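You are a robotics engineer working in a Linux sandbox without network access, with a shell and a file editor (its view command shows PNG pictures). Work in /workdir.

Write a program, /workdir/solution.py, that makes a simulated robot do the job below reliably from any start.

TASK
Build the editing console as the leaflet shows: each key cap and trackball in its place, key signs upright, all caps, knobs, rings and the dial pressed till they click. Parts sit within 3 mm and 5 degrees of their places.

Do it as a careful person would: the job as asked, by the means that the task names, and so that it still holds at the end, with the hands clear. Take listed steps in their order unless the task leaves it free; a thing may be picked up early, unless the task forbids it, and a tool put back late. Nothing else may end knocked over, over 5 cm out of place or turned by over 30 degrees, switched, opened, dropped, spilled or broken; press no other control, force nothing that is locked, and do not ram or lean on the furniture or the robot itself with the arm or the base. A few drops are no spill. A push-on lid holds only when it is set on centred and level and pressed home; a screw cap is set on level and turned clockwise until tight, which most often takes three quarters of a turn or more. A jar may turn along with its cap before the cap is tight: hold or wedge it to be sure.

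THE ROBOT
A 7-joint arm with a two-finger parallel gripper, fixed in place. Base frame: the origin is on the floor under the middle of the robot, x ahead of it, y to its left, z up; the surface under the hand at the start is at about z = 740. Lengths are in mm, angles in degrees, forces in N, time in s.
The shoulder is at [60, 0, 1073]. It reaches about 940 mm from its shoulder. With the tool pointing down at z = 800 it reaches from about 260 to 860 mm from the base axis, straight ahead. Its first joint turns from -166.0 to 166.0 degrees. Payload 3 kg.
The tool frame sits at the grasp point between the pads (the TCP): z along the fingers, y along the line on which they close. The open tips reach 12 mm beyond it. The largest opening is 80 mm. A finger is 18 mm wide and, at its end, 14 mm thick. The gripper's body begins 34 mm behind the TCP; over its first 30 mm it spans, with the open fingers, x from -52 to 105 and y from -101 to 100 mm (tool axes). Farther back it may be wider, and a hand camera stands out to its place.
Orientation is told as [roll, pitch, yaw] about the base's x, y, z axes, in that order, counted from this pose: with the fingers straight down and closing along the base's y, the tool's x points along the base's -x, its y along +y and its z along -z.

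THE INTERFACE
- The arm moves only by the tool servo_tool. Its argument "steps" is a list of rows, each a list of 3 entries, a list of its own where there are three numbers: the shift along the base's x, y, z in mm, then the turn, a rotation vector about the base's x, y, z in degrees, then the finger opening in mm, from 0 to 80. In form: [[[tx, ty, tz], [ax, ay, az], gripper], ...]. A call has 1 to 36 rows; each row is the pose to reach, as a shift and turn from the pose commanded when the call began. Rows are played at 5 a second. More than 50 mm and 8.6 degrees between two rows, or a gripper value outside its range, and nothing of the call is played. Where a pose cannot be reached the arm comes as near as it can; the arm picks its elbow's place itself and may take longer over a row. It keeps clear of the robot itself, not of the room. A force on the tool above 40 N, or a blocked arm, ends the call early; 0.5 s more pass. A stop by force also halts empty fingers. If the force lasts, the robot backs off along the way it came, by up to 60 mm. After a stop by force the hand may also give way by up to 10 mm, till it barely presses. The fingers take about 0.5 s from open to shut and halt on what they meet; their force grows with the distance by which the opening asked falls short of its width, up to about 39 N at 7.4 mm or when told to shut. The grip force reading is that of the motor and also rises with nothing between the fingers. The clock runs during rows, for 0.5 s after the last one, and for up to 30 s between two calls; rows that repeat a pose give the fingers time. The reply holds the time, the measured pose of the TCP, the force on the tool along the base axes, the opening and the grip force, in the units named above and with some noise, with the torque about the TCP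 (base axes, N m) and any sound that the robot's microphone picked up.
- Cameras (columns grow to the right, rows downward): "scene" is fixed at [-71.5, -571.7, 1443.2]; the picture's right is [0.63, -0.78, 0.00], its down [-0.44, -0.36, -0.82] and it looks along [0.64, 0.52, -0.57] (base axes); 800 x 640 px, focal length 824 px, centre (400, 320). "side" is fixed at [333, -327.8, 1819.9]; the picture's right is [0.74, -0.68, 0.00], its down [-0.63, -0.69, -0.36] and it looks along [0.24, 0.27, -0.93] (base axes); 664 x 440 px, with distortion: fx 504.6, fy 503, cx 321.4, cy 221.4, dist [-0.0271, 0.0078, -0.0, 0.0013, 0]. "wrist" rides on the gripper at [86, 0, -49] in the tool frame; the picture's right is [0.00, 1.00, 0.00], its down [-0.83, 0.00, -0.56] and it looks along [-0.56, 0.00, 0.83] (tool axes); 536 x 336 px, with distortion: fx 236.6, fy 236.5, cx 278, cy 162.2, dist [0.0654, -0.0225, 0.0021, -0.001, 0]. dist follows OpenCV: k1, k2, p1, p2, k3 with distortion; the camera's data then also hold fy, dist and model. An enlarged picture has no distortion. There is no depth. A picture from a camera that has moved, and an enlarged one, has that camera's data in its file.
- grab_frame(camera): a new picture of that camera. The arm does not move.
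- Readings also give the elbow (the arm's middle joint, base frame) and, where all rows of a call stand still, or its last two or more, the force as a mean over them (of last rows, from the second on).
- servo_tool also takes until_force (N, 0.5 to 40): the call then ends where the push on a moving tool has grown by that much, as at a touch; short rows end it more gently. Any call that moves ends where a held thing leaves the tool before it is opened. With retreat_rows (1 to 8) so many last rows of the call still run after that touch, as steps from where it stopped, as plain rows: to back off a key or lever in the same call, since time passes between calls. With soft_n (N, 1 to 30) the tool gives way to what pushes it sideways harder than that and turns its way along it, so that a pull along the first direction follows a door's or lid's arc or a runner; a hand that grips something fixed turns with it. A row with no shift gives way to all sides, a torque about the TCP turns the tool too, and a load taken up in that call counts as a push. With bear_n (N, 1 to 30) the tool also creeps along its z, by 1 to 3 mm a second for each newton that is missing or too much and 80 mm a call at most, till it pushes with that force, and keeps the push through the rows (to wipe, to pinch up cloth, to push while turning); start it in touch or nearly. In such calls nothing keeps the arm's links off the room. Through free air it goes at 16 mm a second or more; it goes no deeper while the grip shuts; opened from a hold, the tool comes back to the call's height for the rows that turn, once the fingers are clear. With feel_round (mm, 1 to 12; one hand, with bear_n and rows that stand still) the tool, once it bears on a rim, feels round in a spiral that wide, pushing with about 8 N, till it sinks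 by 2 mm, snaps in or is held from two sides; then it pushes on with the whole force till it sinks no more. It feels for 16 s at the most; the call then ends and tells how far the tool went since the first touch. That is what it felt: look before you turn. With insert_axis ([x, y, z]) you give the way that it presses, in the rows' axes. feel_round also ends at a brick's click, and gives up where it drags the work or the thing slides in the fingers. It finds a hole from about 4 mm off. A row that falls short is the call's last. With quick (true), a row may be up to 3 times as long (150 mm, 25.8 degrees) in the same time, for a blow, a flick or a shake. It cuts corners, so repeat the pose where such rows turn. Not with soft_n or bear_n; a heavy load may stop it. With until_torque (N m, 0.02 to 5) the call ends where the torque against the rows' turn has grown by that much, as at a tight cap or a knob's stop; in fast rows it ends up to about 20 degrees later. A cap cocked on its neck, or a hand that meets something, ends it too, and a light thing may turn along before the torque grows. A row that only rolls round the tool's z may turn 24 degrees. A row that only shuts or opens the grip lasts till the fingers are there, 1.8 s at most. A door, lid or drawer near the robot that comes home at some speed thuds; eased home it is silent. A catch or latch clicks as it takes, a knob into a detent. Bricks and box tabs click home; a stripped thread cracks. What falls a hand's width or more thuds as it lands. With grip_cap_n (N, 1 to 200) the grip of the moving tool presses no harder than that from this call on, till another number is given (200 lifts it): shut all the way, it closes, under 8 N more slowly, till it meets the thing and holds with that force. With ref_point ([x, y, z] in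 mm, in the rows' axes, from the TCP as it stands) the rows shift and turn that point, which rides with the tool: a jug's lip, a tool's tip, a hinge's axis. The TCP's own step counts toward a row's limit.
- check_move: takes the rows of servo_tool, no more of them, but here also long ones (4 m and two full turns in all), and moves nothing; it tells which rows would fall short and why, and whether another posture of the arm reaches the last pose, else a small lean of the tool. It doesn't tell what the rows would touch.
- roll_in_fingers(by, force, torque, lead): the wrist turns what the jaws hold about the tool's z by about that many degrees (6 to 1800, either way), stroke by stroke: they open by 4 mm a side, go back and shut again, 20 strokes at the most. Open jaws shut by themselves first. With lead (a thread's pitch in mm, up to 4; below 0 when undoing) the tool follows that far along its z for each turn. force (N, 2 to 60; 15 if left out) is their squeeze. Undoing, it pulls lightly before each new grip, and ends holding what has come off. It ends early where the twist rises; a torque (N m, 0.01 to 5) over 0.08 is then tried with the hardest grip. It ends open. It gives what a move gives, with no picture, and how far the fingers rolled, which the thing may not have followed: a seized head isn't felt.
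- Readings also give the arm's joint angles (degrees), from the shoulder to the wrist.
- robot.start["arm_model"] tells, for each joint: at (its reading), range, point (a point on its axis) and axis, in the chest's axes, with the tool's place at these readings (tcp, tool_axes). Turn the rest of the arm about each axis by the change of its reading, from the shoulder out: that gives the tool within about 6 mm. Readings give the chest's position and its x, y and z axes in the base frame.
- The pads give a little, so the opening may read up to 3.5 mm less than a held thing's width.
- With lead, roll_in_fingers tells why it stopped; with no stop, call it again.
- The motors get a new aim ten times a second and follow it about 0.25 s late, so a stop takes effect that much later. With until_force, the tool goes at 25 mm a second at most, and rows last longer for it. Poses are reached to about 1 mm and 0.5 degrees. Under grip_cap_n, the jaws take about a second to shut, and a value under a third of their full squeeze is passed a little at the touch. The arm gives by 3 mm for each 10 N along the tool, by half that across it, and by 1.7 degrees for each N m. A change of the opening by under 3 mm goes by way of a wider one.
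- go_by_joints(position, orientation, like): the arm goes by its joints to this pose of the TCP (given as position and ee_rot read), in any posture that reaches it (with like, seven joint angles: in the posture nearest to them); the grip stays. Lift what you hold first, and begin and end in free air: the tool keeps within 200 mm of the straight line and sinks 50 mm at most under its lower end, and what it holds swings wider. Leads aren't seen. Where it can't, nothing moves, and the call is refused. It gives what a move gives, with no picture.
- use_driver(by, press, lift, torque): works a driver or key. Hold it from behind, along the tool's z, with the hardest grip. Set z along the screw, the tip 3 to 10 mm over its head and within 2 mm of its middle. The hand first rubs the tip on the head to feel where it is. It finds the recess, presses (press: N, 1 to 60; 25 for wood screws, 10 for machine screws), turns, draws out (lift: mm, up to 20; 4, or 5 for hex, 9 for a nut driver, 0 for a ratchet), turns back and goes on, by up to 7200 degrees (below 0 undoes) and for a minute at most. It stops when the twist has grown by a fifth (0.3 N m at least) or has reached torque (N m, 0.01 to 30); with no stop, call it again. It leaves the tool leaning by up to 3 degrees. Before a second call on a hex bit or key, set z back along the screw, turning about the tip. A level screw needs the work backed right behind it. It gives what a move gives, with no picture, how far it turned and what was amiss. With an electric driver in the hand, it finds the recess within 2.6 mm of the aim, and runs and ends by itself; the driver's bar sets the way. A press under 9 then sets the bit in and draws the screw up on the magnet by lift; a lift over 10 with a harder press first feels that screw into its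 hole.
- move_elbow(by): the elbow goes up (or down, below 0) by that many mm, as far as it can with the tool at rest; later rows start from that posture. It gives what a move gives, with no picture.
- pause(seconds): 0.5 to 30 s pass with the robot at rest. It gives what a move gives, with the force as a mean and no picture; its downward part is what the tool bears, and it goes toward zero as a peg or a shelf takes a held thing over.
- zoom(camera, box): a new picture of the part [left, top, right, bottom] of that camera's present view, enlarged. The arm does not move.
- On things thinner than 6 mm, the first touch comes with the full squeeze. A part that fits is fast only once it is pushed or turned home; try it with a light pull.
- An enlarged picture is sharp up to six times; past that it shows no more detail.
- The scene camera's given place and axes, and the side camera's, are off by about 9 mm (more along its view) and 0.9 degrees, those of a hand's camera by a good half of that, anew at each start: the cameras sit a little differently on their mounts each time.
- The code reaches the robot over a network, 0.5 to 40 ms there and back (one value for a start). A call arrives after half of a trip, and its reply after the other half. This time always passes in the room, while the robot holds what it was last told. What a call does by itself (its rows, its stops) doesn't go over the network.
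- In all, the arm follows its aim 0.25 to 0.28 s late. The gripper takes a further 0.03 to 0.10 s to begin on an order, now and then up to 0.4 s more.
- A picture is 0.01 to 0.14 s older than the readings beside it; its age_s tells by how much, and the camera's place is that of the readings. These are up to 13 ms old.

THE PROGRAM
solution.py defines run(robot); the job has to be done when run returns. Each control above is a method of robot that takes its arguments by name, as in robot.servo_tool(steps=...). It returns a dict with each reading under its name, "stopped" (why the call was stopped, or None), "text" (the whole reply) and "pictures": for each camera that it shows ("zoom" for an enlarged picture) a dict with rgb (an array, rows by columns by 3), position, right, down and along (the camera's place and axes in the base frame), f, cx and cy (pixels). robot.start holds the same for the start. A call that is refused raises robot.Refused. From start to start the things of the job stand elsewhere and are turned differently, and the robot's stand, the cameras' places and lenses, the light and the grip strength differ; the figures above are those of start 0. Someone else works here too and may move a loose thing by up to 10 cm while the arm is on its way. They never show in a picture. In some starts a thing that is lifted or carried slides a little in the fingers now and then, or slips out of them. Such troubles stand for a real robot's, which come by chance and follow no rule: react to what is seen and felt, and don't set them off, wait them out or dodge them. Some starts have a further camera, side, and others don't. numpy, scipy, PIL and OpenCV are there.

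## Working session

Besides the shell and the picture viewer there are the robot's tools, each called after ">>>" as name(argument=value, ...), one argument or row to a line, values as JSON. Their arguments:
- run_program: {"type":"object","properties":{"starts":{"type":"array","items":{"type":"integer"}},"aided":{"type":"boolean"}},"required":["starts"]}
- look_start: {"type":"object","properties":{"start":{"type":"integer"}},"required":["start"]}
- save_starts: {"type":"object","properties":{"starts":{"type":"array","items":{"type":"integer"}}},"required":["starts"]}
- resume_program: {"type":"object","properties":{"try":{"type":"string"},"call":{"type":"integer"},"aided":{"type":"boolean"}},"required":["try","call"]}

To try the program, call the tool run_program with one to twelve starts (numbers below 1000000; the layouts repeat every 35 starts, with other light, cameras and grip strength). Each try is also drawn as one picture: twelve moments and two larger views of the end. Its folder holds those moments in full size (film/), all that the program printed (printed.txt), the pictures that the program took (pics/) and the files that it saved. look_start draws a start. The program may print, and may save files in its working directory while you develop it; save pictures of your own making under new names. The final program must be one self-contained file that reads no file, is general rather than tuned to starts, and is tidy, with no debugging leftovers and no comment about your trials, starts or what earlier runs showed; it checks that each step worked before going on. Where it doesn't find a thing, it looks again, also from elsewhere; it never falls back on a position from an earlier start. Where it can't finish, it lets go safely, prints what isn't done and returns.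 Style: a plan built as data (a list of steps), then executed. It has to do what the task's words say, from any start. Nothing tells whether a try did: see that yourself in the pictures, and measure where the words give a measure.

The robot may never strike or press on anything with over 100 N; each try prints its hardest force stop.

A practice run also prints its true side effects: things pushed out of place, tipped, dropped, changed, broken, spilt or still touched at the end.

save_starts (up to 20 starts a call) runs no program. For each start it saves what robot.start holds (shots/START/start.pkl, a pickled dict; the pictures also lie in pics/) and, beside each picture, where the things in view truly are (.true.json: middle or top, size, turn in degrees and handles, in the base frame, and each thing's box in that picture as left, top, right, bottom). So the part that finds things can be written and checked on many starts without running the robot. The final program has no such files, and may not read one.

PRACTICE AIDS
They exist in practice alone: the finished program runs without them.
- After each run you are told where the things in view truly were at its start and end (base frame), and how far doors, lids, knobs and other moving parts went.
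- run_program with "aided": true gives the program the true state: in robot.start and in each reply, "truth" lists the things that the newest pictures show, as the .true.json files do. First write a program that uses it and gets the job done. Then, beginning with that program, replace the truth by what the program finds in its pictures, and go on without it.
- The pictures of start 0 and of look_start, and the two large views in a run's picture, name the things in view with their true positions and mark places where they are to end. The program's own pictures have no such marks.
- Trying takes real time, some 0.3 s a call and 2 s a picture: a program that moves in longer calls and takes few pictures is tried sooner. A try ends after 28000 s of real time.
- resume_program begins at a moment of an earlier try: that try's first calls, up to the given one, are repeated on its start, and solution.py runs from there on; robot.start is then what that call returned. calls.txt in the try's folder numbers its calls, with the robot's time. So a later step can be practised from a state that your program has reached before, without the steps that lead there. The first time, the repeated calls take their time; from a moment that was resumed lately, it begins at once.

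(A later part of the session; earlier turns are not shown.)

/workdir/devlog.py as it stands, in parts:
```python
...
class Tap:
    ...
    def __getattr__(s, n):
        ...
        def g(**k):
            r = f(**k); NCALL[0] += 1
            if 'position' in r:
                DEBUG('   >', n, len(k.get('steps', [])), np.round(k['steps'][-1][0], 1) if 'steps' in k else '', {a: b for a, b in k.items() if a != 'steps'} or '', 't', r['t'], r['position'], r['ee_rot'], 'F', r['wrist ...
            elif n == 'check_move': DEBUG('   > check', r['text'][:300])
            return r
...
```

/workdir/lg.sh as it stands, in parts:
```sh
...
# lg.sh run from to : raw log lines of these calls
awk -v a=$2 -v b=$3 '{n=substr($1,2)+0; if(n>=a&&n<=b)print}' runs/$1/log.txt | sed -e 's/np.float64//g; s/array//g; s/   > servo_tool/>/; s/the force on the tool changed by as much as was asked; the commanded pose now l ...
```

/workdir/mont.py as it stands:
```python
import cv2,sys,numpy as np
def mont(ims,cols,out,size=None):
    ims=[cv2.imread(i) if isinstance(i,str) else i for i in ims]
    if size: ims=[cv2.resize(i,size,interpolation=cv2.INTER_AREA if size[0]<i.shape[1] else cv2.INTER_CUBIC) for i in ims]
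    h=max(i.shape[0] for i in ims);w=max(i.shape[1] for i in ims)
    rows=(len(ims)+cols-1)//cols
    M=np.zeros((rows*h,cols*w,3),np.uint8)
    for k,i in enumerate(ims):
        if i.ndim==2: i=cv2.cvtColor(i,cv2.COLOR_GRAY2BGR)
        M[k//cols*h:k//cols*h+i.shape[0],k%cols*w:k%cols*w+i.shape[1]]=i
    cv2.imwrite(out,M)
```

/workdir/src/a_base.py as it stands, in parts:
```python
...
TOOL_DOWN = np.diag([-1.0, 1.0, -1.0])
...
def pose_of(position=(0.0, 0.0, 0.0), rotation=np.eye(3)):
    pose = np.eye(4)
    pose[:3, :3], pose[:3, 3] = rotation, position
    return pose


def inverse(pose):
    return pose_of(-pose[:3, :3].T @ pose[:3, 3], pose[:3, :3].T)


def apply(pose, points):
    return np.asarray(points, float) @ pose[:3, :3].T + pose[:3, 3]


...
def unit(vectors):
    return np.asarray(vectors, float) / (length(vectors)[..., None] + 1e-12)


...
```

```bash
cd /workdir && grep -h 'examine <dial' runs/0*/log.txt | cut -c1-170; grep -v '   >' runs/021_start26/log.txt | cut -c1-170 | grep -v 'calibration\|kept\|holes\|sign ' | sed -e 's/np.float64//g; s/array//g' | awk '{n=substr($1,2)+0; if((n>=225&&n<=245)||(n>=345&&n<=425)||(n>=510&&n<=540))print}'; grep -n 'above 40\|left the tool\|over 40\|40 N' runs/021_start26/log.txt | cut -c1-330
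```

```text
[151] examine <dial? [ 157.1 -259.8   19.5] tilt 1 yaw -0 s=0.46 c=0.4> -> <? [ 157.  -259.8   19. ] tilt 0 yaw -0 s=0.62 c=0.0> #67
[562] examine <dial? [ 117.8 -398.4   10.6] tilt 3 yaw 0 s=0.54 c=0.6> -> <? [ 118.2 -398.8   11. ] tilt 0 yaw -1 s=0.58 c=0.0> #154
[475] examine <dial? [  23.5 -394.2   10.1] tilt 2 yaw -0 s=0.55 c=0.6> -> <? [  23.3 -394.2   11. ] tilt 0 yaw -0 s=0.64 c=0.0> #113
[659] examine <dial? [ 157.9 -260.    19.1] tilt 2 yaw 0 s=0.49 c=0.4> -> <? [ 157.5 -260.    20. ] tilt 0 yaw 0 s=0.64 c=0.0> #152
[676] examine <dial [-162.9 -151.    11.2] tilt 0 yaw -30 s=0.64 c=0.7> -> <? [-162.5 -151.3   11. ] tilt 0 yaw -31 s=0.63 c=0.0> #155
[517] examine <dial? [ 140.4 -214.8   19.8] tilt 2 yaw 0 s=0.59 c=0.3> -> <? [ 141.5 -215.1   20. ] tilt 0 yaw -0 s=0.65 c=0.0> #124
[227] examine <orange cap [-161.1  205.8   12.9] tilt 12 yaw -40 s=0.89 c=0.7> -> <? [-164.1  209.8    6.5] tilt 0 yaw 49 s=0.97 c=0.0> #49
[227] is <orange cap [-164.1  209.8    6.5] tilt 0 yaw 139 s=0.97 c=1.2> True 2 #50
[228] grasp [0. 0. 7.] pitch -0.00 (([-0.,  0.,  0.]), (48.684483061156925)) 29.00
[232] sees orange cap [ 0.69 -0.02  0.  ] 0.58 0.10 #51
[232] TROUBLE the orange cap has moved
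[237] examine <orange cap [-164.1  209.8    6.5] tilt 0 yaw 139 s=0.97 c=1.2> -> <? [-158.3  210.4    9.2] tilt 18 yaw 90 s=0.13 c=0.0> #52
[241] survey (-300.0, -115.0, 140.0, 420.0) 1 #53
[245] examine <orange cap? [-250.1  176.6    6.4] tilt 1 yaw 48 s=0.80 c=1.6> -> <? [-250.4  176.3    6.5] tilt 0 yaw 47 s=0.90 c=0.0> #54
[245] is <orange cap [-250.4  176.3    6.5] tilt 0 yaw 137 s=0.90 c=0.6> True 2 #55
[346] sees knob [0.83 0.17 0.  ] 0.00 0.68 #79
[346] DONE knob
[350] examine <knob? [ 77.2 369.4  11.3] tilt 90 yaw 89 s=0.67 c=0.8> -> <? [ 77.1 369.2  11.5] tilt 90 yaw 96 s=0.74 c=0.0> #80
[350] is <knob [ 77.1 369.2  11.5] tilt 90 yaw 96 s=0.74 c=0.9> True 2 #81
[352] grasp [0. 0. 7.] pitch -113.90 (([23.94, -1.74,  0.  ]), (85.79542362959235)) 32.00
[356] sees knob [-0.15 -2.05  0.  ] 0.01 0.31 #82
[356] TROUBLE the knob has moved
[362] examine <knob [ 77.1 369.2  11.5] tilt 90 yaw 96 s=0.74 c=0.9> -> <? [ 77.  368.7  11.6] tilt 91 yaw 70 s=0.76 c=0.0> #83
[362] is <knob [ 77.  368.7  11.6] tilt 89 yaw 70 s=0.76 c=0.9> True 2 #84
[364] grasp [0. 0. 7.] pitch -113.41 (([23.94, -1.73,  0.  ]), (86.27968440116565)) 32.00
[366] sees knob [-0.03 -1.61  0.  ] 0.04 0.31 #85
[366] TROUBLE the knob has moved
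[372] examine <knob [ 77.  368.7  11.6] tilt 89 yaw 70 s=0.76 c=0.9> -> <? [ 77.1 368.8  11.6] tilt 89 yaw 70 s=0.78 c=0.0> #86
[372] is <knob [ 77.1 368.8  11.6] tilt 89 yaw 70 s=0.78 c=1.1> True 2 #87
[374] grasp [0. 0. 7.] pitch -113.44 (([23.94, -1.7 ,  0.  ]), (86.34241713550675)) 32.00
[376] sees knob [ 0.2  -0.96  0.  ] 0.02 0.26 #88
[376] TROUBLE the knob has moved
[382] examine <knob [ 77.1 368.8  11.6] tilt 89 yaw 70 s=0.78 c=1.1> -> <? [ 77.  368.6  11.6] tilt 91 yaw 142 s=0.77 c=0.0> #89
[382] is <knob [ 77.  368.6  11.6] tilt 89 yaw 142 s=0.77 c=0.9> True 2 #90
[384] grasp [0. 0. 7.] pitch -113.36 (([23.81, -3.61,  0.  ]), (86.50460368260825)) 32.00
[387] sees knob [-0.01 -1.99  0.  ] 0.07 0.37 #91
[391] aside [-165.  210.    0.] True ((-23.357473084147884), 90.0, (0.0)) (([23.  ,  4.06,  0.  ]), (100.00000001166329))
[394] AGAIN knob
[398] examine <knob [-167.6  212.1   12.1] tilt 90 yaw -169 s=0.77 c=0.9> -> <? [-167.9  213.2   11.9] tilt 88 yaw -178 s=0.80 c=0.0> #92
[400] is <knob [-168.   213.1   11.8] tilt 88 yaw 107 s=0.80 c=0.9> True 3 #93
[401] grasp [0.  0.  5.5] pitch 75.88 (([-11.83,  -2.  ,   0.  ]), (-79.3089435108025)) 32.00
[403] sees knob [-0.47  1.45  0.  ] 0.03 0.55 #94
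[407] TROUBLE the arm was stopped in row 16: the held thing left the tool; the commanded pose is now the measured one
[412] survey (-300.0, -115.0, 140.0, 420.0) 2 #95
[416] examine <knob? [-175.9  145.9    9.6] tilt 91 yaw -167 s=0.71 c=0.8> -> <? [-176.5  145.4   11.7] tilt 92 yaw -167 s=0.73 c=0.0> #96
[418] is <knob [-176.6  145.6   11.7] tilt 91 yaw -158 s=0.73 c=1.0> True 3 #97
[419] grasp [0.  0.  5.5] pitch 79.16 (([-2.85, 11.66,  0.  ]), (-167.17943087873985)) 32.00
[423] sees knob [1.26 0.48 0.  ] 0.02 0.53 #98
[511] touch [ 0.16  0.43 -0.5 ]
[514] sees white ball [-0.01  0.26  0.  ] 0.00 0.96 #119
[514] DONE white ball
[518] examine <ball ring? [-117.8 -342.7   13. ] tilt 13 yaw -180 s=0.91 c=0.6> -> <? [-118.4 -343.    13.7] tilt 12 yaw -1 s=0.87 c=0.0> #120
[518] is <ball ring [-118.4 -343.    13.7] tilt 12 yaw -1 s=0.87 c=0.6> True 2 #121
[519] grasp [0. 0. 7.] pitch 0.41 (([  5.29, -10.8 ,   0.  ]), (29.955487507693846)) 65.00
[523] sees ball ring [-0.73 -0.86  0.  ] 1.68 0.71 #122
[526] TROUBLE the arm was stopped in row 8: the held thing left the tool; the commanded pose is now the measured one
[531] survey (-115.0, 70.0, -420.0, -140.0) 3 #123
[535] survey (-115.0, 70.0, -140.0, 140.0) 1 #124
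[539] survey (-300.0, -115.0, -420.0, -140.0) 1 #125
94:[89]    > servo_tool 10 [ -0.4   1.1 -22.9] {'until_force': 4.0} t 121.90 [549.5, -180.1, 753.1] [0.0, -5.9, -20.0] F [-0.6, 0.3, -0.4] w 19.60 24.60 stopped in row 10: the force on the tool passed its limit at 40 N (the readings are from after the stop); the commanded pose is now the measured one {'stops so far': '1, the har
95:[90]    > servo_tool 1 [0. 0. 0.]  t 123.50 [549.5, -180.1, 753.1] [0.0, -5.9, -20.0] F [0.7, 0.0, -0.4] w 29.50 0.10  {'mean force': [-0.16, -0.07, -0.19], 'stops so far': '1, the hardest at 40 N'}
96:[91]    > servo_tool 3 [ 0.   0.  89.9]  t 124.70 [551.5, -177.4, 843.0] [0.0, -6.0, -20.0] F [0.6, -0.2, -0.8] w 29.50 0.00  {'stops so far': '1, the hardest at 40 N'}
98:[92]    > servo_tool 3 [-45.6   8.    8.6]  t 125.80 [505.3, -171.2, 850.3] [-0.1, 0.0, -19.9] F [-0.5, -0.2, 0.0] w 79.70 0.00  {'stops so far': '1, the hardest at 40 N'}
99:[94]    > servo_tool 5 [140.   14.1  20.5]  t 127.40 [645.0, -154.3, 869.8] [0.0, -0.2, -49.9] F [0.0, 0.2, 0.0] w 79.70 0.00  {'stops so far': '1, the hardest at 40 N'}
103:[96]    > servo_tool 11 [-96.  -25.5 -84.3]  t 130.40 [545.2, -182.7, 786.7] [0.1, 0.3, -110.5] F [0.5, 0.0, -0.6] w 29.30 0.00  {'stops so far': '1, the hardest at 40 N'}
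105:[97]    > servo_tool 2 [  3.8   2.9 -10.2]  t 131.30 [549.8, -179.8, 777.2] [-0.2, 0.0, -109.9] F [0.1, 0.0, 0.4] w 29.30 0.10  {'stops so far': '1, the hardest at 40 N'}
108:[99]    > servo_tool 7 [ -0.8   0.  -23.7] {'until_force': 5.0} t 133.30 [550.1, -180.2, 753.3] [-0.2, 0.0, -110.4] F [-0.6, 0.2, -0.3] w 29.30 0.30  {'stops so far': '1, the hardest at 40 N'}
109:[100]    > servo_tool 1 [0. 0. 0.]  t 134.20 [550.2, -180.1, 753.6] [0.1, -0.4, -110.4] F [0.7, -0.7, 1.3] w 19.50 25.30  {'mean force': [0.16, -0.03, 0.5], 'stops so far': '1, the hardest at 40 N'}
110:[101]    > servo_tool 12 [235.9 249.1  72.7]  t 137.10 [789.3, 68.3, 824.3] [0.1, 0.4, -90.2] F [0.1, 0.1, 0.0] w 19.50 24.60  {'stops so far': '1, the hardest at 40 N'}
112:[103]    > servo_tool 3 [ -3.2   0.7 -15. ]  t 138.40 [786.3, 69.7, 810.3] [0.1, 0.3, -90.2] F [-0.2, -0.2, 0.3] w 19.50 25.50  {'stops so far': '1, the hardest at 40 N'}
113:[104]    > servo_tool 7 [ -0.2  -0.7 -19. ] {'until_force': 5.0} t 140.50 [785.5, 69.3, 794.4] [0.0, 0.0, -89.9] F [4.2, 1.0, -2.5] w 19.50 25.30 stopped in row 7: the force on the tool changed by as much as was asked; the commanded pose now lies on the row's line, as far along as the tool got {'heard': 'snap', 'stops so far
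115:[105]    > servo_tool 7 [0. 0. 0.] {'bear_n': 15.0, 'insert_axis': [0.0, 0.0, -1.0]} t 142.50 [785.6, 69.3, 794.3] [0.1, 0.1, -89.9] F [-5.3, 0.5, 15.1] w 19.50 24.90  {'mean force': [-4.04, 0.37, 13.63], 'stops so far': '1, the hardest at 40 N'}
116:[106]    > servo_tool 3 [0. 0. 0.] {'bear_n': 3.0, 'insert_axis': [0.0, 0.0, -1.0]} t 143.60 [785.6, 69.3, 794.3] [0.1, 0.0, -89.8] F [2.2, 0.5, 3.1] w 19.50 25.20  {'mean force': [0.66, 0.48, 5.2], 'stops so far': '1, the hardest at 40 N'}
118:[107]    > servo_tool 1 [0. 0. 0.]  t 144.70 [784.4, 69.0, 793.1] [-0.2, -0.1, -89.8] F [-0.3, 0.2, 0.0] w 25.30 0.10  {'mean force': [0.66, 0.16, 1.85], 'stops so far': '1, the hardest at 40 N'}
119:[108]    > servo_tool 3 [ 0.2  0.  49.9]  t 145.80 [783.3, 70.4, 843.3] [-0.2, -0.2, -89.8] F [-0.3, -0.3, -0.2] w 25.30 0.10  {'stops so far': '1, the hardest at 40 N'}
123:[110]    > servo_tool 4 [-36.4  93.1  21.2]  t 147.30 [749.1, 160.6, 864.2] [0.1, -0.1, -89.8] F [0.1, -0.2, 0.6] w 80.10 0.10  {'stops so far': '1, the hardest at 40 N'}
124:[112]    > servo_tool 5 [-150.4  -85.    15.6]  t 149.00 [597.0, 74.8, 880.9] [0.0, -0.2, -59.8] F [0.8, -0.1, -0.7] w 80.10 0.00  {'stops so far': '1, the hardest at 40 N'}
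128:[114]    > servo_tool 5 [ 64.3  88.5 -86.4]  t 151.20 [662.7, 167.9, 792.1] [0.0, 0.3, -64.4] F [-0.5, 0.6, 0.1] w 28.60 0.10  {'stops so far': '1, the hardest at 40 N'}
130:[115]    > servo_tool 2 [-1.4 -4.6 -6.6]  t 152.10 [661.2, 163.0, 786.6] [-0.1, -0.2, -64.4] F [0.2, -0.2, 0.2] w 28.60 0.00  {'stops so far': '1, the hardest at 40 N'}
133:[117]    > servo_tool 7 [  0.1   0.3 -24.1] {'until_force': 5.0} t 154.10 [661.2, 162.0, 762.8] [-0.1, -0.2, -64.9] F [-0.3, -0.2, 0.4] w 28.60 0.10  {'stops so far': '1, the hardest at 40 N'}
134:[118]    > servo_tool 1 [0. 0. 0.]  t 155.00 [661.2, 161.9, 762.7] [0.0, 0.3, -64.9] F [1.1, 0.3, 0.2] w 19.20 25.10  {'mean force': [-0.09, 0.02, 0.03], 'stops so far': '1, the hardest at 40 N'}
135:[119]    > servo_tool 9 [-141.2   48.    11.1]  t 157.30 [517.2, 209.6, 773.5] [0.2, -0.2, -59.9] F [0.4, -0.1, 0.0] w 19.40 25.10  {'stops so far': '1, the hardest at 40 N'}
137:[120]    > servo_tool 10 [  2.8   0.3 -23.7] {'until_force': 4.0} t 160.10 [522.2, 209.0, 752.8] [0.2, -0.2, -59.9] F [0.5, 0.1, 0.8] w 19.40 24.80 stopped in row 10: the force on the tool changed by as much as was asked; the commanded pose now lies on the row's line, as far along as the tool got {'stops so far': '1, the har
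138:[121]    > servo_tool 1 [0. 0. 0.]  t 161.30 [522.2, 209.1, 752.8] [-0.3, -0.1, -59.9] F [0.7, 0.4, 0.5] w 29.60 0.10  {'mean force': [-0.06, 0.15, -0.16], 'stops so far': '1, the hardest at 40 N'}
139:[122]    > servo_tool 3 [ 0.4  0.2 90.2]  t 162.50 [523.3, 213.8, 840.8] [-0.3, -0.1, -59.9] F [-0.7, -0.7, -0.2] w 29.60 0.10  {'stops so far': '1, the hardest at 40 N'}
141:[123]    > servo_tool 2 [-28.1  32.   10.3]  t 163.40 [495.4, 246.2, 852.1] [0.2, -0.1, -59.9] F [-0.1, 0.9, -0.5] w 79.90 0.10  {'stops so far': '1, the hardest at 40 N'}
142:[125]    > servo_tool 5 [114.6 -80.4  18.2]  t 165.00 [608.1, 163.0, 870.8] [-0.1, -0.1, -90.0] F [-0.2, -0.4, 0.3] w 79.90 0.00  {'stops so far': '1, the hardest at 40 N'}
146:[127]    > servo_tool 18 [-86.7  46.4 -85.3]  t 169.50 [523.8, 208.9, 784.3] [0.3, 0.4, 29.5] F [0.3, 0.5, -0.1] w 28.60 0.00  {'stops so far': '1, the hardest at 40 N'}
148:[128]    > servo_tool 2 [-2.4  0.5 -7.8]  t 170.40 [519.9, 209.1, 776.4] [-0.3, 0.0, 29.5] F [-0.2, 0.0, -0.7] w 28.60 0.00  {'stops so far': '1, the hardest at 40 N'}
149:[129]    > servo_tool 2 [1.5 0.3 0.1]  t 171.50 [522.2, 209.7, 776.7] [0.2, -0.2, 30.0] F [-0.7, -0.5, 0.0] w 28.60 0.10  {'stops so far': '1, the hardest at 40 N'}
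150:[130]    > servo_tool 2 [-0.8 -0.3 -0.2]  t 172.40 [521.5, 208.8, 776.9] [0.2, -0.2, 29.5] F [0.7, 0.8, -0.1] w 28.60 0.10  {'stops so far': '1, the hardest at 40 N'}
153:[132]    > servo_tool 7 [ -0.1   0.6 -23.4] {'until_force': 5.0} t 174.40 [520.8, 209.3, 752.4] [-0.2, 0.5, 29.5] F [1.3, 0.4, 0.4] w 28.40 0.10  {'stops so far': '1, the hardest at 40 N'}
154:[133]    > servo_tool 1 [0. 0. 0.]  t 175.30 [520.7, 209.2, 752.5] [-0.2, 0.5, 29.5] F [-0.3, -0.5, 0.6] w 19.90 25.30  {'mean force': [-0.33, 0.3, 0.06], 'stops so far': '1, the hardest at 40 N'}
155:[134]    > servo_tool 12 [ 265.4 -177.    72.7]  t 178.30 [786.9, 31.5, 825.4] [-0.3, -0.5, 90.0] F [-0.4, 0.5, 0.1] w 19.90 25.30  {'stops so far': '1, the hardest at 40 N'}
157:[136]    > servo_tool 3 [ -0.8   0.7 -17.2]  t 179.50 [786.1, 33.2, 808.6] [0.2, 0.3, 90.0] F [0.3, 0.0, 0.3] w 19.90 24.70  {'stops so far': '1, the hardest at 40 N'}
158:[137]    > servo_tool 2 [-0.  -1.  -0.4]  t 180.40 [785.5, 31.8, 808.8] [0.2, 0.2, 90.0] F [0.4, -0.5, -1.2] w 19.90 25.10  {'stops so far': '1, the hardest at 40 N'}
159:[138]    > servo_tool 7 [  0.6   0.4 -18.6] {'until_force': 5.0} t 182.40 [785.3, 32.8, 793.6] [-0.3, 0.2, 90.0] F [5.9, 1.2, -1.9] w 19.90 24.80 stopped in row 7: the force on the tool changed by as much as was asked; the commanded pose now lies on the row's line, as far along as the tool got {'heard': 'snap', 'stops so far
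161:[139]    > servo_tool 7 [0. 0. 0.] {'bear_n': 15.0, 'insert_axis': [0.0, 0.0, -1.0]} t 184.40 [785.4, 32.8, 793.5] [-0.4, -0.2, 89.9] F [-4.8, 0.8, 14.3] w 19.90 25.30  {'mean force': [-3.59, 0.4, 13.26], 'stops so far': '1, the hardest at 40 N'}
162:[140]    > servo_tool 3 [0. 0. 0.] {'bear_n': 3.0, 'insert_axis': [0.0, 0.0, -1.0]} t 185.50 [785.4, 32.8, 793.5] [-0.3, -0.3, 90.0] F [1.6, 1.2, 3.3] w 19.90 25.30  {'mean force': [0.37, 0.29, 5.53], 'stops so far': '1, the hardest at 40 N'}
164:[141]    > servo_tool 1 [0. 0. 0.]  t 186.70 [784.5, 32.4, 791.3] [-0.3, -0.3, 90.0] F [-0.3, 0.6, -0.6] w 25.80 0.10  {'mean force': [0.03, 0.16, 0.6], 'stops so far': '1, the hardest at 40 N'}
165:[142]    > servo_tool 3 [-0.3  0.  51.7]  t 187.90 [784.5, 31.7, 844.0] [-0.4, -0.3, 90.0] F [-0.6, -0.1, -0.6] w 25.80 0.00  {'stops so far': '1, the hardest at 40 N'}
169:[144]    > servo_tool 5 [-107.8  -94.5   12.5]  t 189.50 [676.8, -59.8, 856.7] [0.2, 0.1, 90.1] F [-0.6, -0.2, 0.5] w 80.00 0.10  {'stops so far': '1, the hardest at 40 N'}
170:[146]    > servo_tool 5 [-150.    79.3   15.1]  t 191.10 [527.0, 17.1, 871.4] [-0.1, 0.2, 60.0] F [0.2, 0.1, -0.3] w 80.00 0.10  {'stops so far': '1, the hardest at 40 N'}
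174:[148]    > servo_tool 8 [ 53.9 -80.7 -85.9]  t 193.40 [579.9, -63.7, 783.6] [0.1, -0.2, 22.3] F [0.8, -0.5, 0.3] w 29.30 0.10  {'stops so far': '1, the hardest at 40 N'}
176:[149]    > servo_tool 2 [ 1.   0.1 -7.1]  t 194.40 [579.9, -63.5, 777.4] [0.1, -0.2, 21.8] F [-0.7, -0.1, -0.8] w 29.30 0.00  {'stops so far': '1, the hardest at 40 N'}
177:[150]    > servo_tool 2 [ 1.  -0.1 -0.9]  t 195.30 [580.6, -64.4, 776.5] [0.1, 0.3, 21.8] F [-0.9, -0.3, -0.4] w 29.30 0.10  {'stops so far': '1, the hardest at 40 N'}
178:[151]    > servo_tool 2 [0.3 0.8 0. ]  t 196.20 [581.8, -62.7, 777.4] [0.1, -0.2, 22.3] F [-0.4, 0.7, 0.0] w 29.30 0.10  {'stops so far': '1, the hardest at 40 N'}
181:[153]    > servo_tool 7 [ -0.9  -0.9 -23.9] {'until_force': 5.0} t 198.20 [580.9, -63.5, 752.9] [-0.3, -0.1, 21.8] F [-0.2, -0.5, 0.1] w 29.30 0.10  {'stops so far': '1, the hardest at 40 N'}
182:[154]    > servo_tool 1 [0. 0. 0.]  t 199.10 [580.8, -63.4, 752.8] [-0.3, -0.1, 21.8] F [-0.5, 0.5, 0.3] w 19.60 24.60  {'mean force': [-0.01, 0.07, 0.13], 'stops so far': '1, the hardest at 40 N'}
183:[155]    > servo_tool 13 [205.3  60.3  72.7]  t 202.20 [786.7, -3.3, 825.3] [0.1, 0.0, 90.1] F [-0.3, 0.8, 0.5] w 19.90 24.90  {'stops so far': '1, the hardest at 40 N'}
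< truncated lines 111-399 >
..., -0.3, 15.4] w 55.30 24.90  {'mean force': [-5.61, -0.58, 13.75], 'stops so far': '1, the hardest at 40 N'}
714:[582]    > servo_tool 3 [0. 0. 0.] {'bear_n': 3.0, 'insert_axis': [0.0, 0.0, -1.0]} t 717.00 [664.5, 15.2, 792.0] [0.2, -12.2, -44.6] F [-1.3, -0.2, 2.7] w 55.30 25.20  {'mean force': [-1.9, -0.17, 4.38], 'stops so far': '1, the hardest at 40 N'}
716:[583]    > servo_tool 1 [0. 0. 0.]  t 718.20 [664.4, 15.2, 791.1] [0.2, -12.2, -44.7] F [-0.1, -1.1, -0.4] w 61.20 0.10  {'mean force': [-0.32, 0.3, 0.59], 'stops so far': '1, the hardest at 40 N'}
717:[584]    > servo_tool 3 [-0.1 -0.1 51.9]  t 719.40 [664.6, 15.0, 842.3] [0.2, -12.2, -44.6] F [0.4, 0.6, -0.2] w 61.20 0.20  {'stops so far': '1, the hardest at 40 N'}
720:[586]    > servo_tool 5 [125.9   2.5  82.7]  t 721.10 [789.9, 15.9, 925.7] [-0.2, 0.1, -14.5] F [0.7, 0.1, -0.3] w 80.10 0.10  {'stops so far': '1, the hardest at 40 N'}
723:[589]    > servo_tool 8 [   8.2 -289.3  -12.7]  t 724.20 [800.4, -275.5, 915.3] [0.2, 0.3, 15.5] F [0.5, -0.1, -0.5] w 80.10 0.10  {'stops so far': '1, the hardest at 40 N'}
725:[592]    > servo_tool 6 [  -7.5 -119.8  -63.2]  t 726.00 [793.1, -393.2, 851.8] [-19.3, -6.8, 46.6] F [-0.3, 0.0, 0.3] w 80.10 0.10  {'stops so far': '1, the hardest at 40 N'}
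729:[595]    > servo_tool 17 [ 59.2  17.2 -52.9]  t 731.40 [851.4, -376.9, 797.7] [0.5, 36.1, 165.1] F [0.4, -0.4, -0.1] w 64.70 0.10  {'stops so far': '1, the hardest at 40 N'}
731:[596]    > servo_tool 2 [ 0.9  0.9 -7.8]  t 732.30 [852.8, -375.1, 789.3] [0.0, 35.8, 165.3] F [0.0, -0.2, -0.1] w 64.70 0.00  {'stops so far': '1, the hardest at 40 N'}
732:[597]    > servo_tool 2 [-0.5 -0.9  0.6]  t 733.30 [851.6, -375.4, 790.3] [-0.4, 36.2, 164.5] F [-0.3, -0.2, 0.7] w 64.70 0.10  {'stops so far': '1, the hardest at 40 N'}
733:[598]    > servo_tool 2 [ 0.7 -0.6 -0.4]  t 734.20 [851.8, -376.3, 789.1] [0.0, 35.8, 165.3] F [0.7, -0.1, -0.8] w 64.70 0.10  {'stops so far': '1, the hardest at 40 N'}
735:[600]    > servo_tool 7 [  0.5   0.3 -22.2] {'until_force': 5.0} t 736.10 [851.5, -373.9, 766.7] [0.5, 36.0, 165.0] F [-0.8, 0.0, -0.6] w 64.70 0.00  {'stops so far': '1, the hardest at 40 N'}
736:[601]    > servo_tool 1 [0. 0. 0.]  t 737.10 [852.2, -373.9, 766.2] [0.2, 36.3, 164.9] F [0.8, -0.5, 0.3] w 54.70 25.20  {'mean force': [0.24, 0.28, 0.25], 'stops so far': '1, the hardest at 40 N'}
738:[603]    > servo_tool 19 [-317.1  148.8   11.1]  t 741.40 [535.4, -225.2, 777.5] [-0.1, 35.8, 59.9] F [-0.4, -0.6, -1.0] w 54.70 25.10  {'stops so far': '1, the hardest at 40 N'}
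740:[604]    > servo_tool 10 [ -0.3   0.1 -24.2] {'until_force': 4.0} t 743.90 [533.5, -225.2, 757.8] [-0.1, 35.8, 59.9] F [-0.8, 0.9, -0.6] w 54.50 24.60 stopped in row 10: the force on the tool changed by as much as was asked; the commanded pose now lies on the row's line, as far along as the tool got {'stops so far': '1, the 
741:[605]    > servo_tool 1 [0. 0. 0.]  t 744.90 [534.7, -225.0, 757.8] [0.3, 36.2, 60.2] F [0.8, -0.2, 0.4] w 64.60 0.00  {'mean force': [0.11, 0.06, 0.03], 'stops so far': '1, the hardest at 40 N'}
742:[606]    > servo_tool 3 [ 0.3 -0.2 85.2]  t 746.00 [534.8, -224.1, 843.7] [0.0, 35.9, 60.1] F [1.0, 0.7, 0.3] w 64.60 0.10  {'stops so far': '1, the hardest at 40 N'}
745:[608]    > servo_tool 6 [-19.4 -42.4   9.9]  t 747.70 [513.4, -267.7, 854.3] [-0.2, 0.1, 60.3] F [0.2, -0.4, -0.9] w 79.40 0.00  {'stops so far': '1, the hardest at 40 N'}
746:[610]    > servo_tool 5 [ 13.6 140.6  18.5]  t 749.30 [532.2, -128.1, 872.7] [0.3, 0.1, 30.0] F [0.1, 0.0, -0.2] w 79.40 0.10  {'stops so far': '1, the hardest at 40 N'}
749:[612]    > servo_tool 6 [  0.7 -98.3 -86. ]  t 751.50 [531.4, -227.3, 787.9] [-0.1, -0.2, 30.2] F [0.8, -0.1, 0.3] w 64.60 0.10  {'stops so far': '1, the hardest at 40 N'}
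751:[613]    > servo_tool 2 [  1.5   0.9 -10.2]  t 752.50 [532.4, -225.9, 776.7] [0.0, 0.2, 29.7] F [-0.4, -0.1, -0.1] w 64.60 0.00  {'stops so far': '1, the hardest at 40 N'}
753:[615]    > servo_tool 7 [  0.5  -0.5 -22. ] {'until_force': 5.0} t 754.40 [531.1, -223.8, 754.6] [0.0, 0.0, 30.0] F [-0.4, -0.2, -0.4] w 64.60 0.10  {'stops so far': '1, the hardest at 40 N'}
754:[616]    > servo_tool 1 [0. 0. 0.]  t 755.90 [531.2, -224.1, 754.8] [-0.1, -0.2, 30.0] F [-0.8, -0.3, 2.2] w 55.20 24.80  {'mean force': [-0.17, 0.21, 1.67], 'stops so far': '1, the hardest at 40 N'}
755:[617]    > servo_tool 9 [135.7 162.8  68.9]  t 759.00 [665.4, -63.8, 823.4] [0.1, 0.4, 44.8] F [-0.3, -0.1, -0.6] w 55.20 25.30  {'stops so far': '1, the hardest at 40 N'}
757:[619]    > servo_tool 3 [  1.3   2.7 -16.7]  t 760.20 [667.7, -60.9, 807.4] [-0.1, -0.1, 45.3] F [0.3, 0.6, 0.3] w 55.20 24.90  {'stops so far': '1, the hardest at 40 N'}
758:[620]    > servo_tool 2 [-1.  -0.2 -0.7]  t 761.20 [666.7, -61.3, 806.4] [-0.1, -0.1, 45.3] F [0.1, 0.3, 0.2] w 55.20 24.20  {'stops so far': '1, the hardest at 40 N'}
759:[621]    > servo_tool 6 [  0.    0.2 -17.7] {'until_force': 5.0} t 762.80 [667.8, -60.0, 795.8] [0.0, -0.2, 45.6] F [-0.2, -0.3, 1.0] w 55.20 24.80 stopped in row 6: the force on the tool changed by as much as was asked; the commanded pose now lies on the row's line, as far along as the tool got {'stops so far': '1, the hard
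761:[622]    > servo_tool 2 [0. 0. 0.] {'bear_n': 9.0, 'insert_axis': [0.0, 0.0, -1.0], 'feel_round': 4.0} t 764.90 [666.2, -61.6, 792.1] [-0.4, -0.4, 45.5] F [1.2, -0.4, -0.1] w 55.20 25.10 stopped in row 2: it sank and bears again, or is held from two sides; the commanded pose is now the measured one {'mean force': [-0.96, -0.
763:[623]    > servo_tool 7 [0. 0. 0.] {'bear_n': 15.0, 'insert_axis': [0.0, 0.0, -1.0]} t 766.80 [666.3, -61.6, 792.0] [-0.5, -0.5, 45.4] F [-5.3, 1.3, 16.0] w 55.20 24.70  {'mean force': [-5.57, 0.22, 13.67], 'stops so far': '1, the hardest at 40 N'}
764:[624]    > servo_tool 3 [0. 0. 0.] {'bear_n': 3.0, 'insert_axis': [0.0, 0.0, -1.0]} t 767.90 [666.3, -61.6, 792.0] [-0.4, -0.5, 45.4] F [-0.4, -0.5, 2.2] w 55.20 24.80  {'mean force': [-1.57, -0.16, 4.46], 'stops so far': '1, the hardest at 40 N'}
766:[625]    > servo_tool 1 [0. 0. 0.]  t 768.90 [666.2, -61.5, 790.9] [-0.4, -0.5, 45.4] F [0.0, -0.3, -0.6] w 61.30 0.10  {'mean force': [-0.26, -0.24, 0.83], 'stops so far': '1, the hardest at 40 N'}
767:[626]    > servo_tool 3 [-0.3  0.3 52.1]  t 770.00 [666.0, -62.1, 844.4] [-0.4, -0.5, 45.4] F [0.5, 0.6, 0.2] w 61.30 0.10  {'stops so far': '1, the hardest at 40 N'}
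770:[628]    > servo_tool 5 [126.9 101.7  80.6]  t 771.60 [794.9, 42.4, 923.8] [-0.1, 0.2, 15.7] F [-0.1, -0.2, 0.4] w 79.80 0.00  {'stops so far': '1, the hardest at 40 N'}
772:[630]    > servo_tool 5 [ 18.5 -80.8 -58.5]  t 773.40 [811.3, -41.7, 866.3] [0.4, 0.1, 45.5] F [0.6, -0.6, -1.1] w 79.80 0.10  {'stops so far': '1, the hardest at 40 N'}
774:[633]    > servo_tool 5 [  69.7 -144.7  -14.9]  t 775.80 [880.6, -185.1, 849.7] [-16.3, -12.3, 47.4] F [0.1, 0.4, 2.0] w 79.80 0.00  {'stops so far': '1, the hardest at 40 N'}
778:[636]    > servo_tool 17 [ -6.1  85.9 -52.6]  t 781.20 [875.2, -98.1, 796.4] [0.0, 18.1, 164.8] F [0.0, 0.2, 0.5] w 66.90 0.00  {'stops so far': '1, the hardest at 40 N'}
780:[637]    > servo_tool 2 [-0.7 -1.1 -8.3]  t 782.20 [874.5, -100.3, 789.5] [0.0, 18.1, 164.8] F [0.1, 0.1, 0.0] w 66.90 0.10  {'stops so far': '1, the hardest at 40 N'}
781:[638]    > servo_tool 2 [ 0.   1.1 -1.4]  t 783.10 [874.0, -98.7, 788.0] [0.0, 18.1, 165.3] F [0.3, -0.6, -1.4] w 66.90 0.00  {'stops so far': '1, the hardest at 40 N'}
783:[640]    > servo_tool 7 [  0.5  -0.5 -22.9] {'until_force': 5.0} t 785.00 [874.1, -99.1, 765.4] [0.0, 18.1, 165.3] F [0.1, 0.2, 0.6] w 66.90 0.10  {'stops so far': '1, the hardest at 40 N'}
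784:[641]    > servo_tool 1 [0. 0. 0.]  t 786.50 [874.3, -99.6, 765.6] [-0.3, 17.9, 164.8] F [-0.8, 0.1, 0.3] w 56.90 24.60  {'mean force': [-0.06, -0.16, 0.06], 'stops so far': '1, the hardest at 40 N'}
786:[643]    > servo_tool 9 [-207.1  -44.5   60.1]  t 788.80 [666.4, -144.1, 824.0] [0.1, 17.8, 165.1] F [1.0, -1.1, -0.6] w 56.90 24.50  {'stops so far': '1, the hardest at 40 N'}
788:[645]    > servo_tool 3 [  1.4   0.1 -15.3]  t 790.10 [669.6, -143.3, 809.5] [0.1, 17.8, 165.1] F [-0.3, 0.1, -0.3] w 56.90 25.10  {'stops so far': '1, the hardest at 40 N'}
789:[646]    > servo_tool 2 [-1.8 -0.7 -0.8]  t 791.00 [666.9, -144.3, 809.2] [-0.2, 18.3, 165.6] F [-0.1, 0.1, 0.6] w 56.90 24.90  {'stops so far': '1, the hardest at 40 N'}
790:[647]    > servo_tool 2 [ 0.9  0.3 -0.5]  t 792.00 [667.9, -144.3, 808.9] [0.1, 17.9, 165.1] F [0.3, -0.7, -0.2] w 56.90 24.50  {'stops so far': '1, the hardest at 40 N'}
791:[648]    > servo_tool 7 [ -0.1   0.3 -18.2] {'until_force': 5.0} t 794.00 [667.1, -144.0, 793.4] [-0.1, 17.8, 165.5] F [-2.7, 0.2, -0.1] w 56.90 24.80 stopped in row 7: the force on the tool changed by as much as was asked; the commanded pose now lies on the row's line, as far along as the tool got {'heard': 'snap', 'stops s
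793:[649]    > servo_tool 7 [0. 0. 0.] {'bear_n': 15.0, 'insert_axis': [0.0, 0.0, -1.0]} t 795.90 [667.5, -144.1, 792.9] [0.1, 18.3, 165.3] F [-9.1, 2.0, 17.0] w 56.90 24.30  {'mean force': [-9.13, 1.16, 13.82], 'stops so far': '1, the hardest at 40 N'}
794:[650]    > servo_tool 3 [0. 0. 0.] {'bear_n': 3.0, 'insert_axis': [0.0, 0.0, -1.0]} t 797.10 [667.6, -144.1, 793.0] [0.1, 18.1, 165.3] F [-5.1, 0.6, 2.7] w 56.90 25.00  {'mean force': [-5.75, 0.04, 5.1], 'stops so far': '1, the hardest at 40 N'}
796:[651]    > servo_tool 1 [0. 0. 0.]  t 798.40 [667.6, -144.1, 793.0] [0.1, 18.2, 165.3] F [-0.8, 0.2, -0.5] w 62.60 0.00  {'mean force': [-0.4, 0.04, -0.28], 'stops so far': '1, the hardest at 40 N'}
797:[652]    > servo_tool 3 [ 0.   0.1 50. ]  t 799.50 [669.1, -141.6, 843.0] [0.1, 18.2, 165.3] F [-1.0, 0.4, 0.5] w 62.60 0.00  {'stops so far': '1, the hardest at 40 N'}
801:[655]    > servo_tool 6 [ 110.2 -179.9   40.8]  t 801.40 [778.7, -322.9, 882.7] [-0.4, -0.2, 135.4] F [0.5, -0.8, -0.6] w 79.80 0.00  {'stops so far': '1, the hardest at 40 N'}
803:[658]    > servo_tool 5 [ 91.3 148.3  -6. ]  t 803.00 [869.3, -177.9, 875.9] [-8.4, 18.2, 133.9] F [0.4, -0.4, 0.0] w 79.80 0.10  {'stops so far': '1, the hardest at 40 N'}
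808:[661]    > servo_tool 6 [   2.  -111.4  -77.8]  t 806.50 [872.2, -285.3, 800.8] [0.1, 42.0, 150.4] F [0.4, -0.8, -0.5] w 45.10 0.10  {'stops so far': '1, the hardest at 40 N'}
810:[662]    > servo_tool 3 [ -0.9  -4.  -11.7]  t 807.70 [872.0, -290.4, 789.4] [0.0, 42.0, 150.3] F [0.1, 0.6, 0.5] w 45.10 0.10  {'stops so far': '1, the hardest at 40 N'}
811:[663]    > servo_tool 2 [-0.7  1.1 -0.3]  t 808.60 [871.6, -289.3, 788.4] [0.0, 42.0, 150.4] F [-0.2, 0.8, -0.3] w 45.10 0.00  {'stops so far': '1, the hardest at 40 N'}
814:[665]    > servo_tool 7 [ -0.3   0.  -22.3] {'until_force': 5.0} t 810.60 [872.1, -289.8, 770.1] [-0.2, 42.4, 150.2] F [-0.6, -0.3, -1.0] w 45.10 0.00  {'the forearm leant on something, up to 22 N': '', 'stops so far': '1, the hardest at 40 N'}
815:[666]    > servo_tool 1 [0. 0. 0.]  t 811.50 [872.0, -289.8, 769.7] [-0.2, 42.2, 150.2] F [1.2, 0.5, 6.6] w 34.80 25.00  {'mean force': [0.56, -0.09, 1.81], 'the forearm leant on something, up to 22 N': '', 'stops so far': '1, the hardest at 40 N'}
817:[668]    > servo_tool 13 [-321.9  109.7   11.1]  t 814.60 [545.1, -178.7, 775.3] [0.1, 41.7, 120.1] F [0.0, -0.7, -1.0] w 34.80 25.50  {'the forearm leant on something, up to 8 N': '', 'stops so far': '1, the hardest at 40 N'}
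819:[669]    > servo_tool 8 [  5.   -1.4 -18.5] {'until_force': 4.0} t 817.00 [551.9, -180.6, 760.9] [0.0, 41.7, 120.1] F [-0.9, -0.5, 0.1] w 34.80 25.20 stopped in row 8: the force on the tool changed by as much as was asked; the commanded pose now lies on the row's line, as far along as the tool got {'stops so far': '1, the ha
820:[670]    > servo_tool 1 [0. 0. 0.]  t 818.20 [551.9, -180.6, 760.9] [0.0, 41.7, 120.1] F [0.1, 0.0, 0.2] w 44.70 0.00  {'mean force': [0.24, 0.27, 0.16], 'stops so far': '1, the hardest at 40 N'}
821:[671]    > servo_tool 3 [ 0.   0.  82.1]  t 819.30 [551.3, -180.1, 839.9] [0.0, 41.7, 120.1] F [-0.6, -0.4, 0.0] w 44.70 0.00  {'stops so far': '1, the hardest at 40 N'}
824:[673]    > servo_tool 8 [ 27.2 -36.7  16.8]  t 821.70 [581.1, -217.5, 859.8] [0.1, 0.3, 120.3] F [-0.3, 0.8, 0.4] w 79.50 0.10  {'stops so far': '1, the hardest at 40 N'}
825:[675]    > servo_tool 5 [-117.5   80.4   16.1]  t 823.30 [460.0, -137.4, 877.5] [-0.2, -0.1, 89.9] F [0.1, 0.2, 0.6] w 79.50 0.00  {'stops so far': '1, the hardest at 40 N'}
829:[677]    > servo_tool 6 [ 92.6 -44.  -83. ]  t 828.00 [554.8, -182.9, 793.3] [0.2, -0.2, 59.5] F [0.9, 0.7, 0.2] w 44.60 0.20  {'stops so far': '1, the hardest at 40 N'}
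831:[678]    > servo_tool 2 [-2.2  1.5 -7.8]  t 829.00 [552.6, -180.7, 785.2] [-0.2, 0.2, 59.5] F [-0.1, 0.5, 1.2] w 44.60 0.10  {'stops so far': '1, the hardest at 40 N'}
834:[680]    > servo_tool 7 [ -0.   -0.7 -22.7] {'until_force': 5.0} t 831.00 [552.8, -180.6, 761.3] [0.0, 0.0, 59.2] F [-0.1, -0.3, -0.3] w 44.60 0.20  {'stops so far': '1, the hardest at 40 N'}
835:[681]    > servo_tool 1 [0. 0. 0.]  t 832.60 [552.8, -180.7, 760.9] [0.0, 0.0, 59.2] F [-0.4, 0.3, 0.3] w 35.10 25.20  {'mean force': [-0.12, -0.07, -0.14], 'stops so far': '1, the hardest at 40 N'}
836:[682]    > servo_tool 7 [114.7  37.3  74.8]  t 834.50 [667.5, -141.4, 836.6] [0.2, 0.0, 59.8] F [0.4, 0.7, -0.1] w 35.10 25.00  {'stops so far': '1, the hardest at 40 N'}
838:[684]    > servo_tool 3 [  0.5  -1.9 -17.9]  t 835.80 [668.4, -143.7, 818.6] [0.2, 0.0, 60.3] F [-0.5, 0.0, -0.5] w 35.10 25.10  {'stops so far': '1, the hardest at 40 N'}
839:[685]    > servo_tool 6 [ -0.4   0.4 -17.9] {'until_force': 5.0} t 837.70 [667.4, -143.8, 805.2] [-0.2, 0.1, 60.3] F [1.0, -0.2, 1.3] w 35.10 25.00 stopped in row 6: the force on the tool changed by as much as was asked; the commanded pose now lies on the row's line, as far along as the tool got {'stops so far': '1, the hard
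841:[686]    > servo_tool 7 [0. 0. 0.] {'bear_n': 21.0, 'insert_axis': [0.0, 0.0, -1.0]} t 839.70 [667.8, -143.5, 803.4] [-0.2, -0.1, 60.4] F [-5.7, 3.9, 20.6] w 35.10 24.90  {'mean force': [-4.21, 2.76, 17.68], 'heard': 'snap', 'stops so far': '1, the hardest at 40 N'}
842:[687]    > servo_tool 3 [0. 0. 0.] {'bear_n': 3.0, 'insert_axis': [0.0, 0.0, -1.0]} t 840.80 [667.8, -143.5, 803.5] [-0.2, -0.1, 60.4] F [2.3, 1.1, 2.0] w 35.10 25.10  {'mean force': [1.07, 1.15, 4.85], 'stops so far': '1, the hardest at 40 N'}
844:[688]    > servo_tool 1 [0. 0. 0.]  t 841.70 [666.7, -144.2, 803.3] [-0.1, 0.0, 60.4] F [-1.3, -0.7, 4.1] w 41.20 0.50  {'mean force': [0.02, 0.22, 3.59], 'stops so far': '1, the hardest at 40 N'}
845:[689]    > servo_tool 2 [-0.1  0.  39.7]  t 842.60 [664.7, -144.2, 839.5] [-0.2, -0.1, 60.4] F [0.0, -0.2, -0.1] w 41.20 0.20  {'stops so far': '1, the hardest at 40 N'}
849:[691]    > servo_tool 4 [  0.    0.  120.5]  t 844.00 [665.2, -144.2, 961.5] [-0.2, -0.1, 60.4] F [-0.4, 0.5, 0.3] w 41.20 0.10  {'stops so far': '1, the hardest at 40 N'}
```

```bash
cd /workdir && sed -i "s/and not a.startswith('stopped')}/and not a.startswith('stop')}/" devlog.py; grep -c leant runs/0*/log.txt | grep -v ':0'; grep -h leant runs/0*/log.txt | sed 's/{.*t \([0-9]\)/ t \1/' | cut -c1-200 | head; python3 - <<E
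from dv import *
K=pickle.load(open('runs/021_start26/kept.pkl','rb'))
fr,mount,sh=K[0][2]
R=Rotation.from_euler('xyz',[-0.2,42.4,150.2],degrees=True).as_matrix()
tool=inverse(fr)@pose_of([872.1,-289.8,770.1],R@TOOL_DOWN)
S=apply(inverse(fr),sh)
wrist=apply(tool,(0,0,-207.)); inward = unit(np.cross(np.cross(tool[:3, 2], S - wrist), tool[:3, 2]))
print(tool[:3,3],'wrist',wrist,'joint',wrist+88*inward,'shoulder',S, 'x',tool[:3,0])
st=pickle.load(open('shots/26/start.pkl','rb'))
for k,v in st['arm_model'].items(): print(k,v)
E
```

```text
runs/021_start26/log.txt:3
[665]    > servo_tool 7 [ -0.3   0.  -22.3]  t 40 N'}
[666]    > servo_tool 1 [0. 0. 0.]  t 811.50 [872.0, -289.8, 769.7] [-0.2, 42.2, 150.2] F [1.2, 0.5, 6.6] w 34.80 25.00   t 40 N'}
[668]    > servo_tool 13 [-321.9  109.7   11.1]  t 814.60 [545.1, -178.7, 775.3] [0.1, 41.7, 120.1] F [0.0, -0.7, -1.0] w 34.80 25.50   t 40 N'}
[ 156.98 -259.77   30.05] wrist [  35.51 -191.01  182.91] joint [ -32.18 -186.06  126.9 ] shoulder [-655.07   29.98  332.95] x [ 0.64 -0.37  0.67]
at [53.9, -6.34, 0.39, 123.68, 0.05, 62.65, 54.27]
range [[-164.0, 164.0], [-99.0, 99.0], [-164.0, 164.0], [6.0, 174.0], [-164.0, 164.0], [-33.0, 179.0], [-209.0, 119.0]]
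point [[60.0, 0.0, 0.0], [60.0, 0.0, 0.0], [39.5, -28.2, 314.1], [87.3, 38.4, 323.2], [308.6, 346.1, 220.1], [308.6, 346.1, 220.1], [360.0, 417.5, 113.1]]
axis [[0.0, 0.0, 1.0], [-0.8079, 0.5893, 0.0], [-0.065, -0.0892, 0.9939], [-0.812, 0.5837, -0.0008], [0.5188, 0.721, -0.4593], [-0.8117, 0.584, -0.0001], [0.0001, 0.0001, -1.0]]
slides [False, False, False, False, False, False, False]
tcp [360.0, 417.5, 13.1]
tool_axes [[-1.0, 0.0001, -0.0001], [0.0001, 1.0, 0.0001], [0.0001, 0.0001, -1.0]]
```

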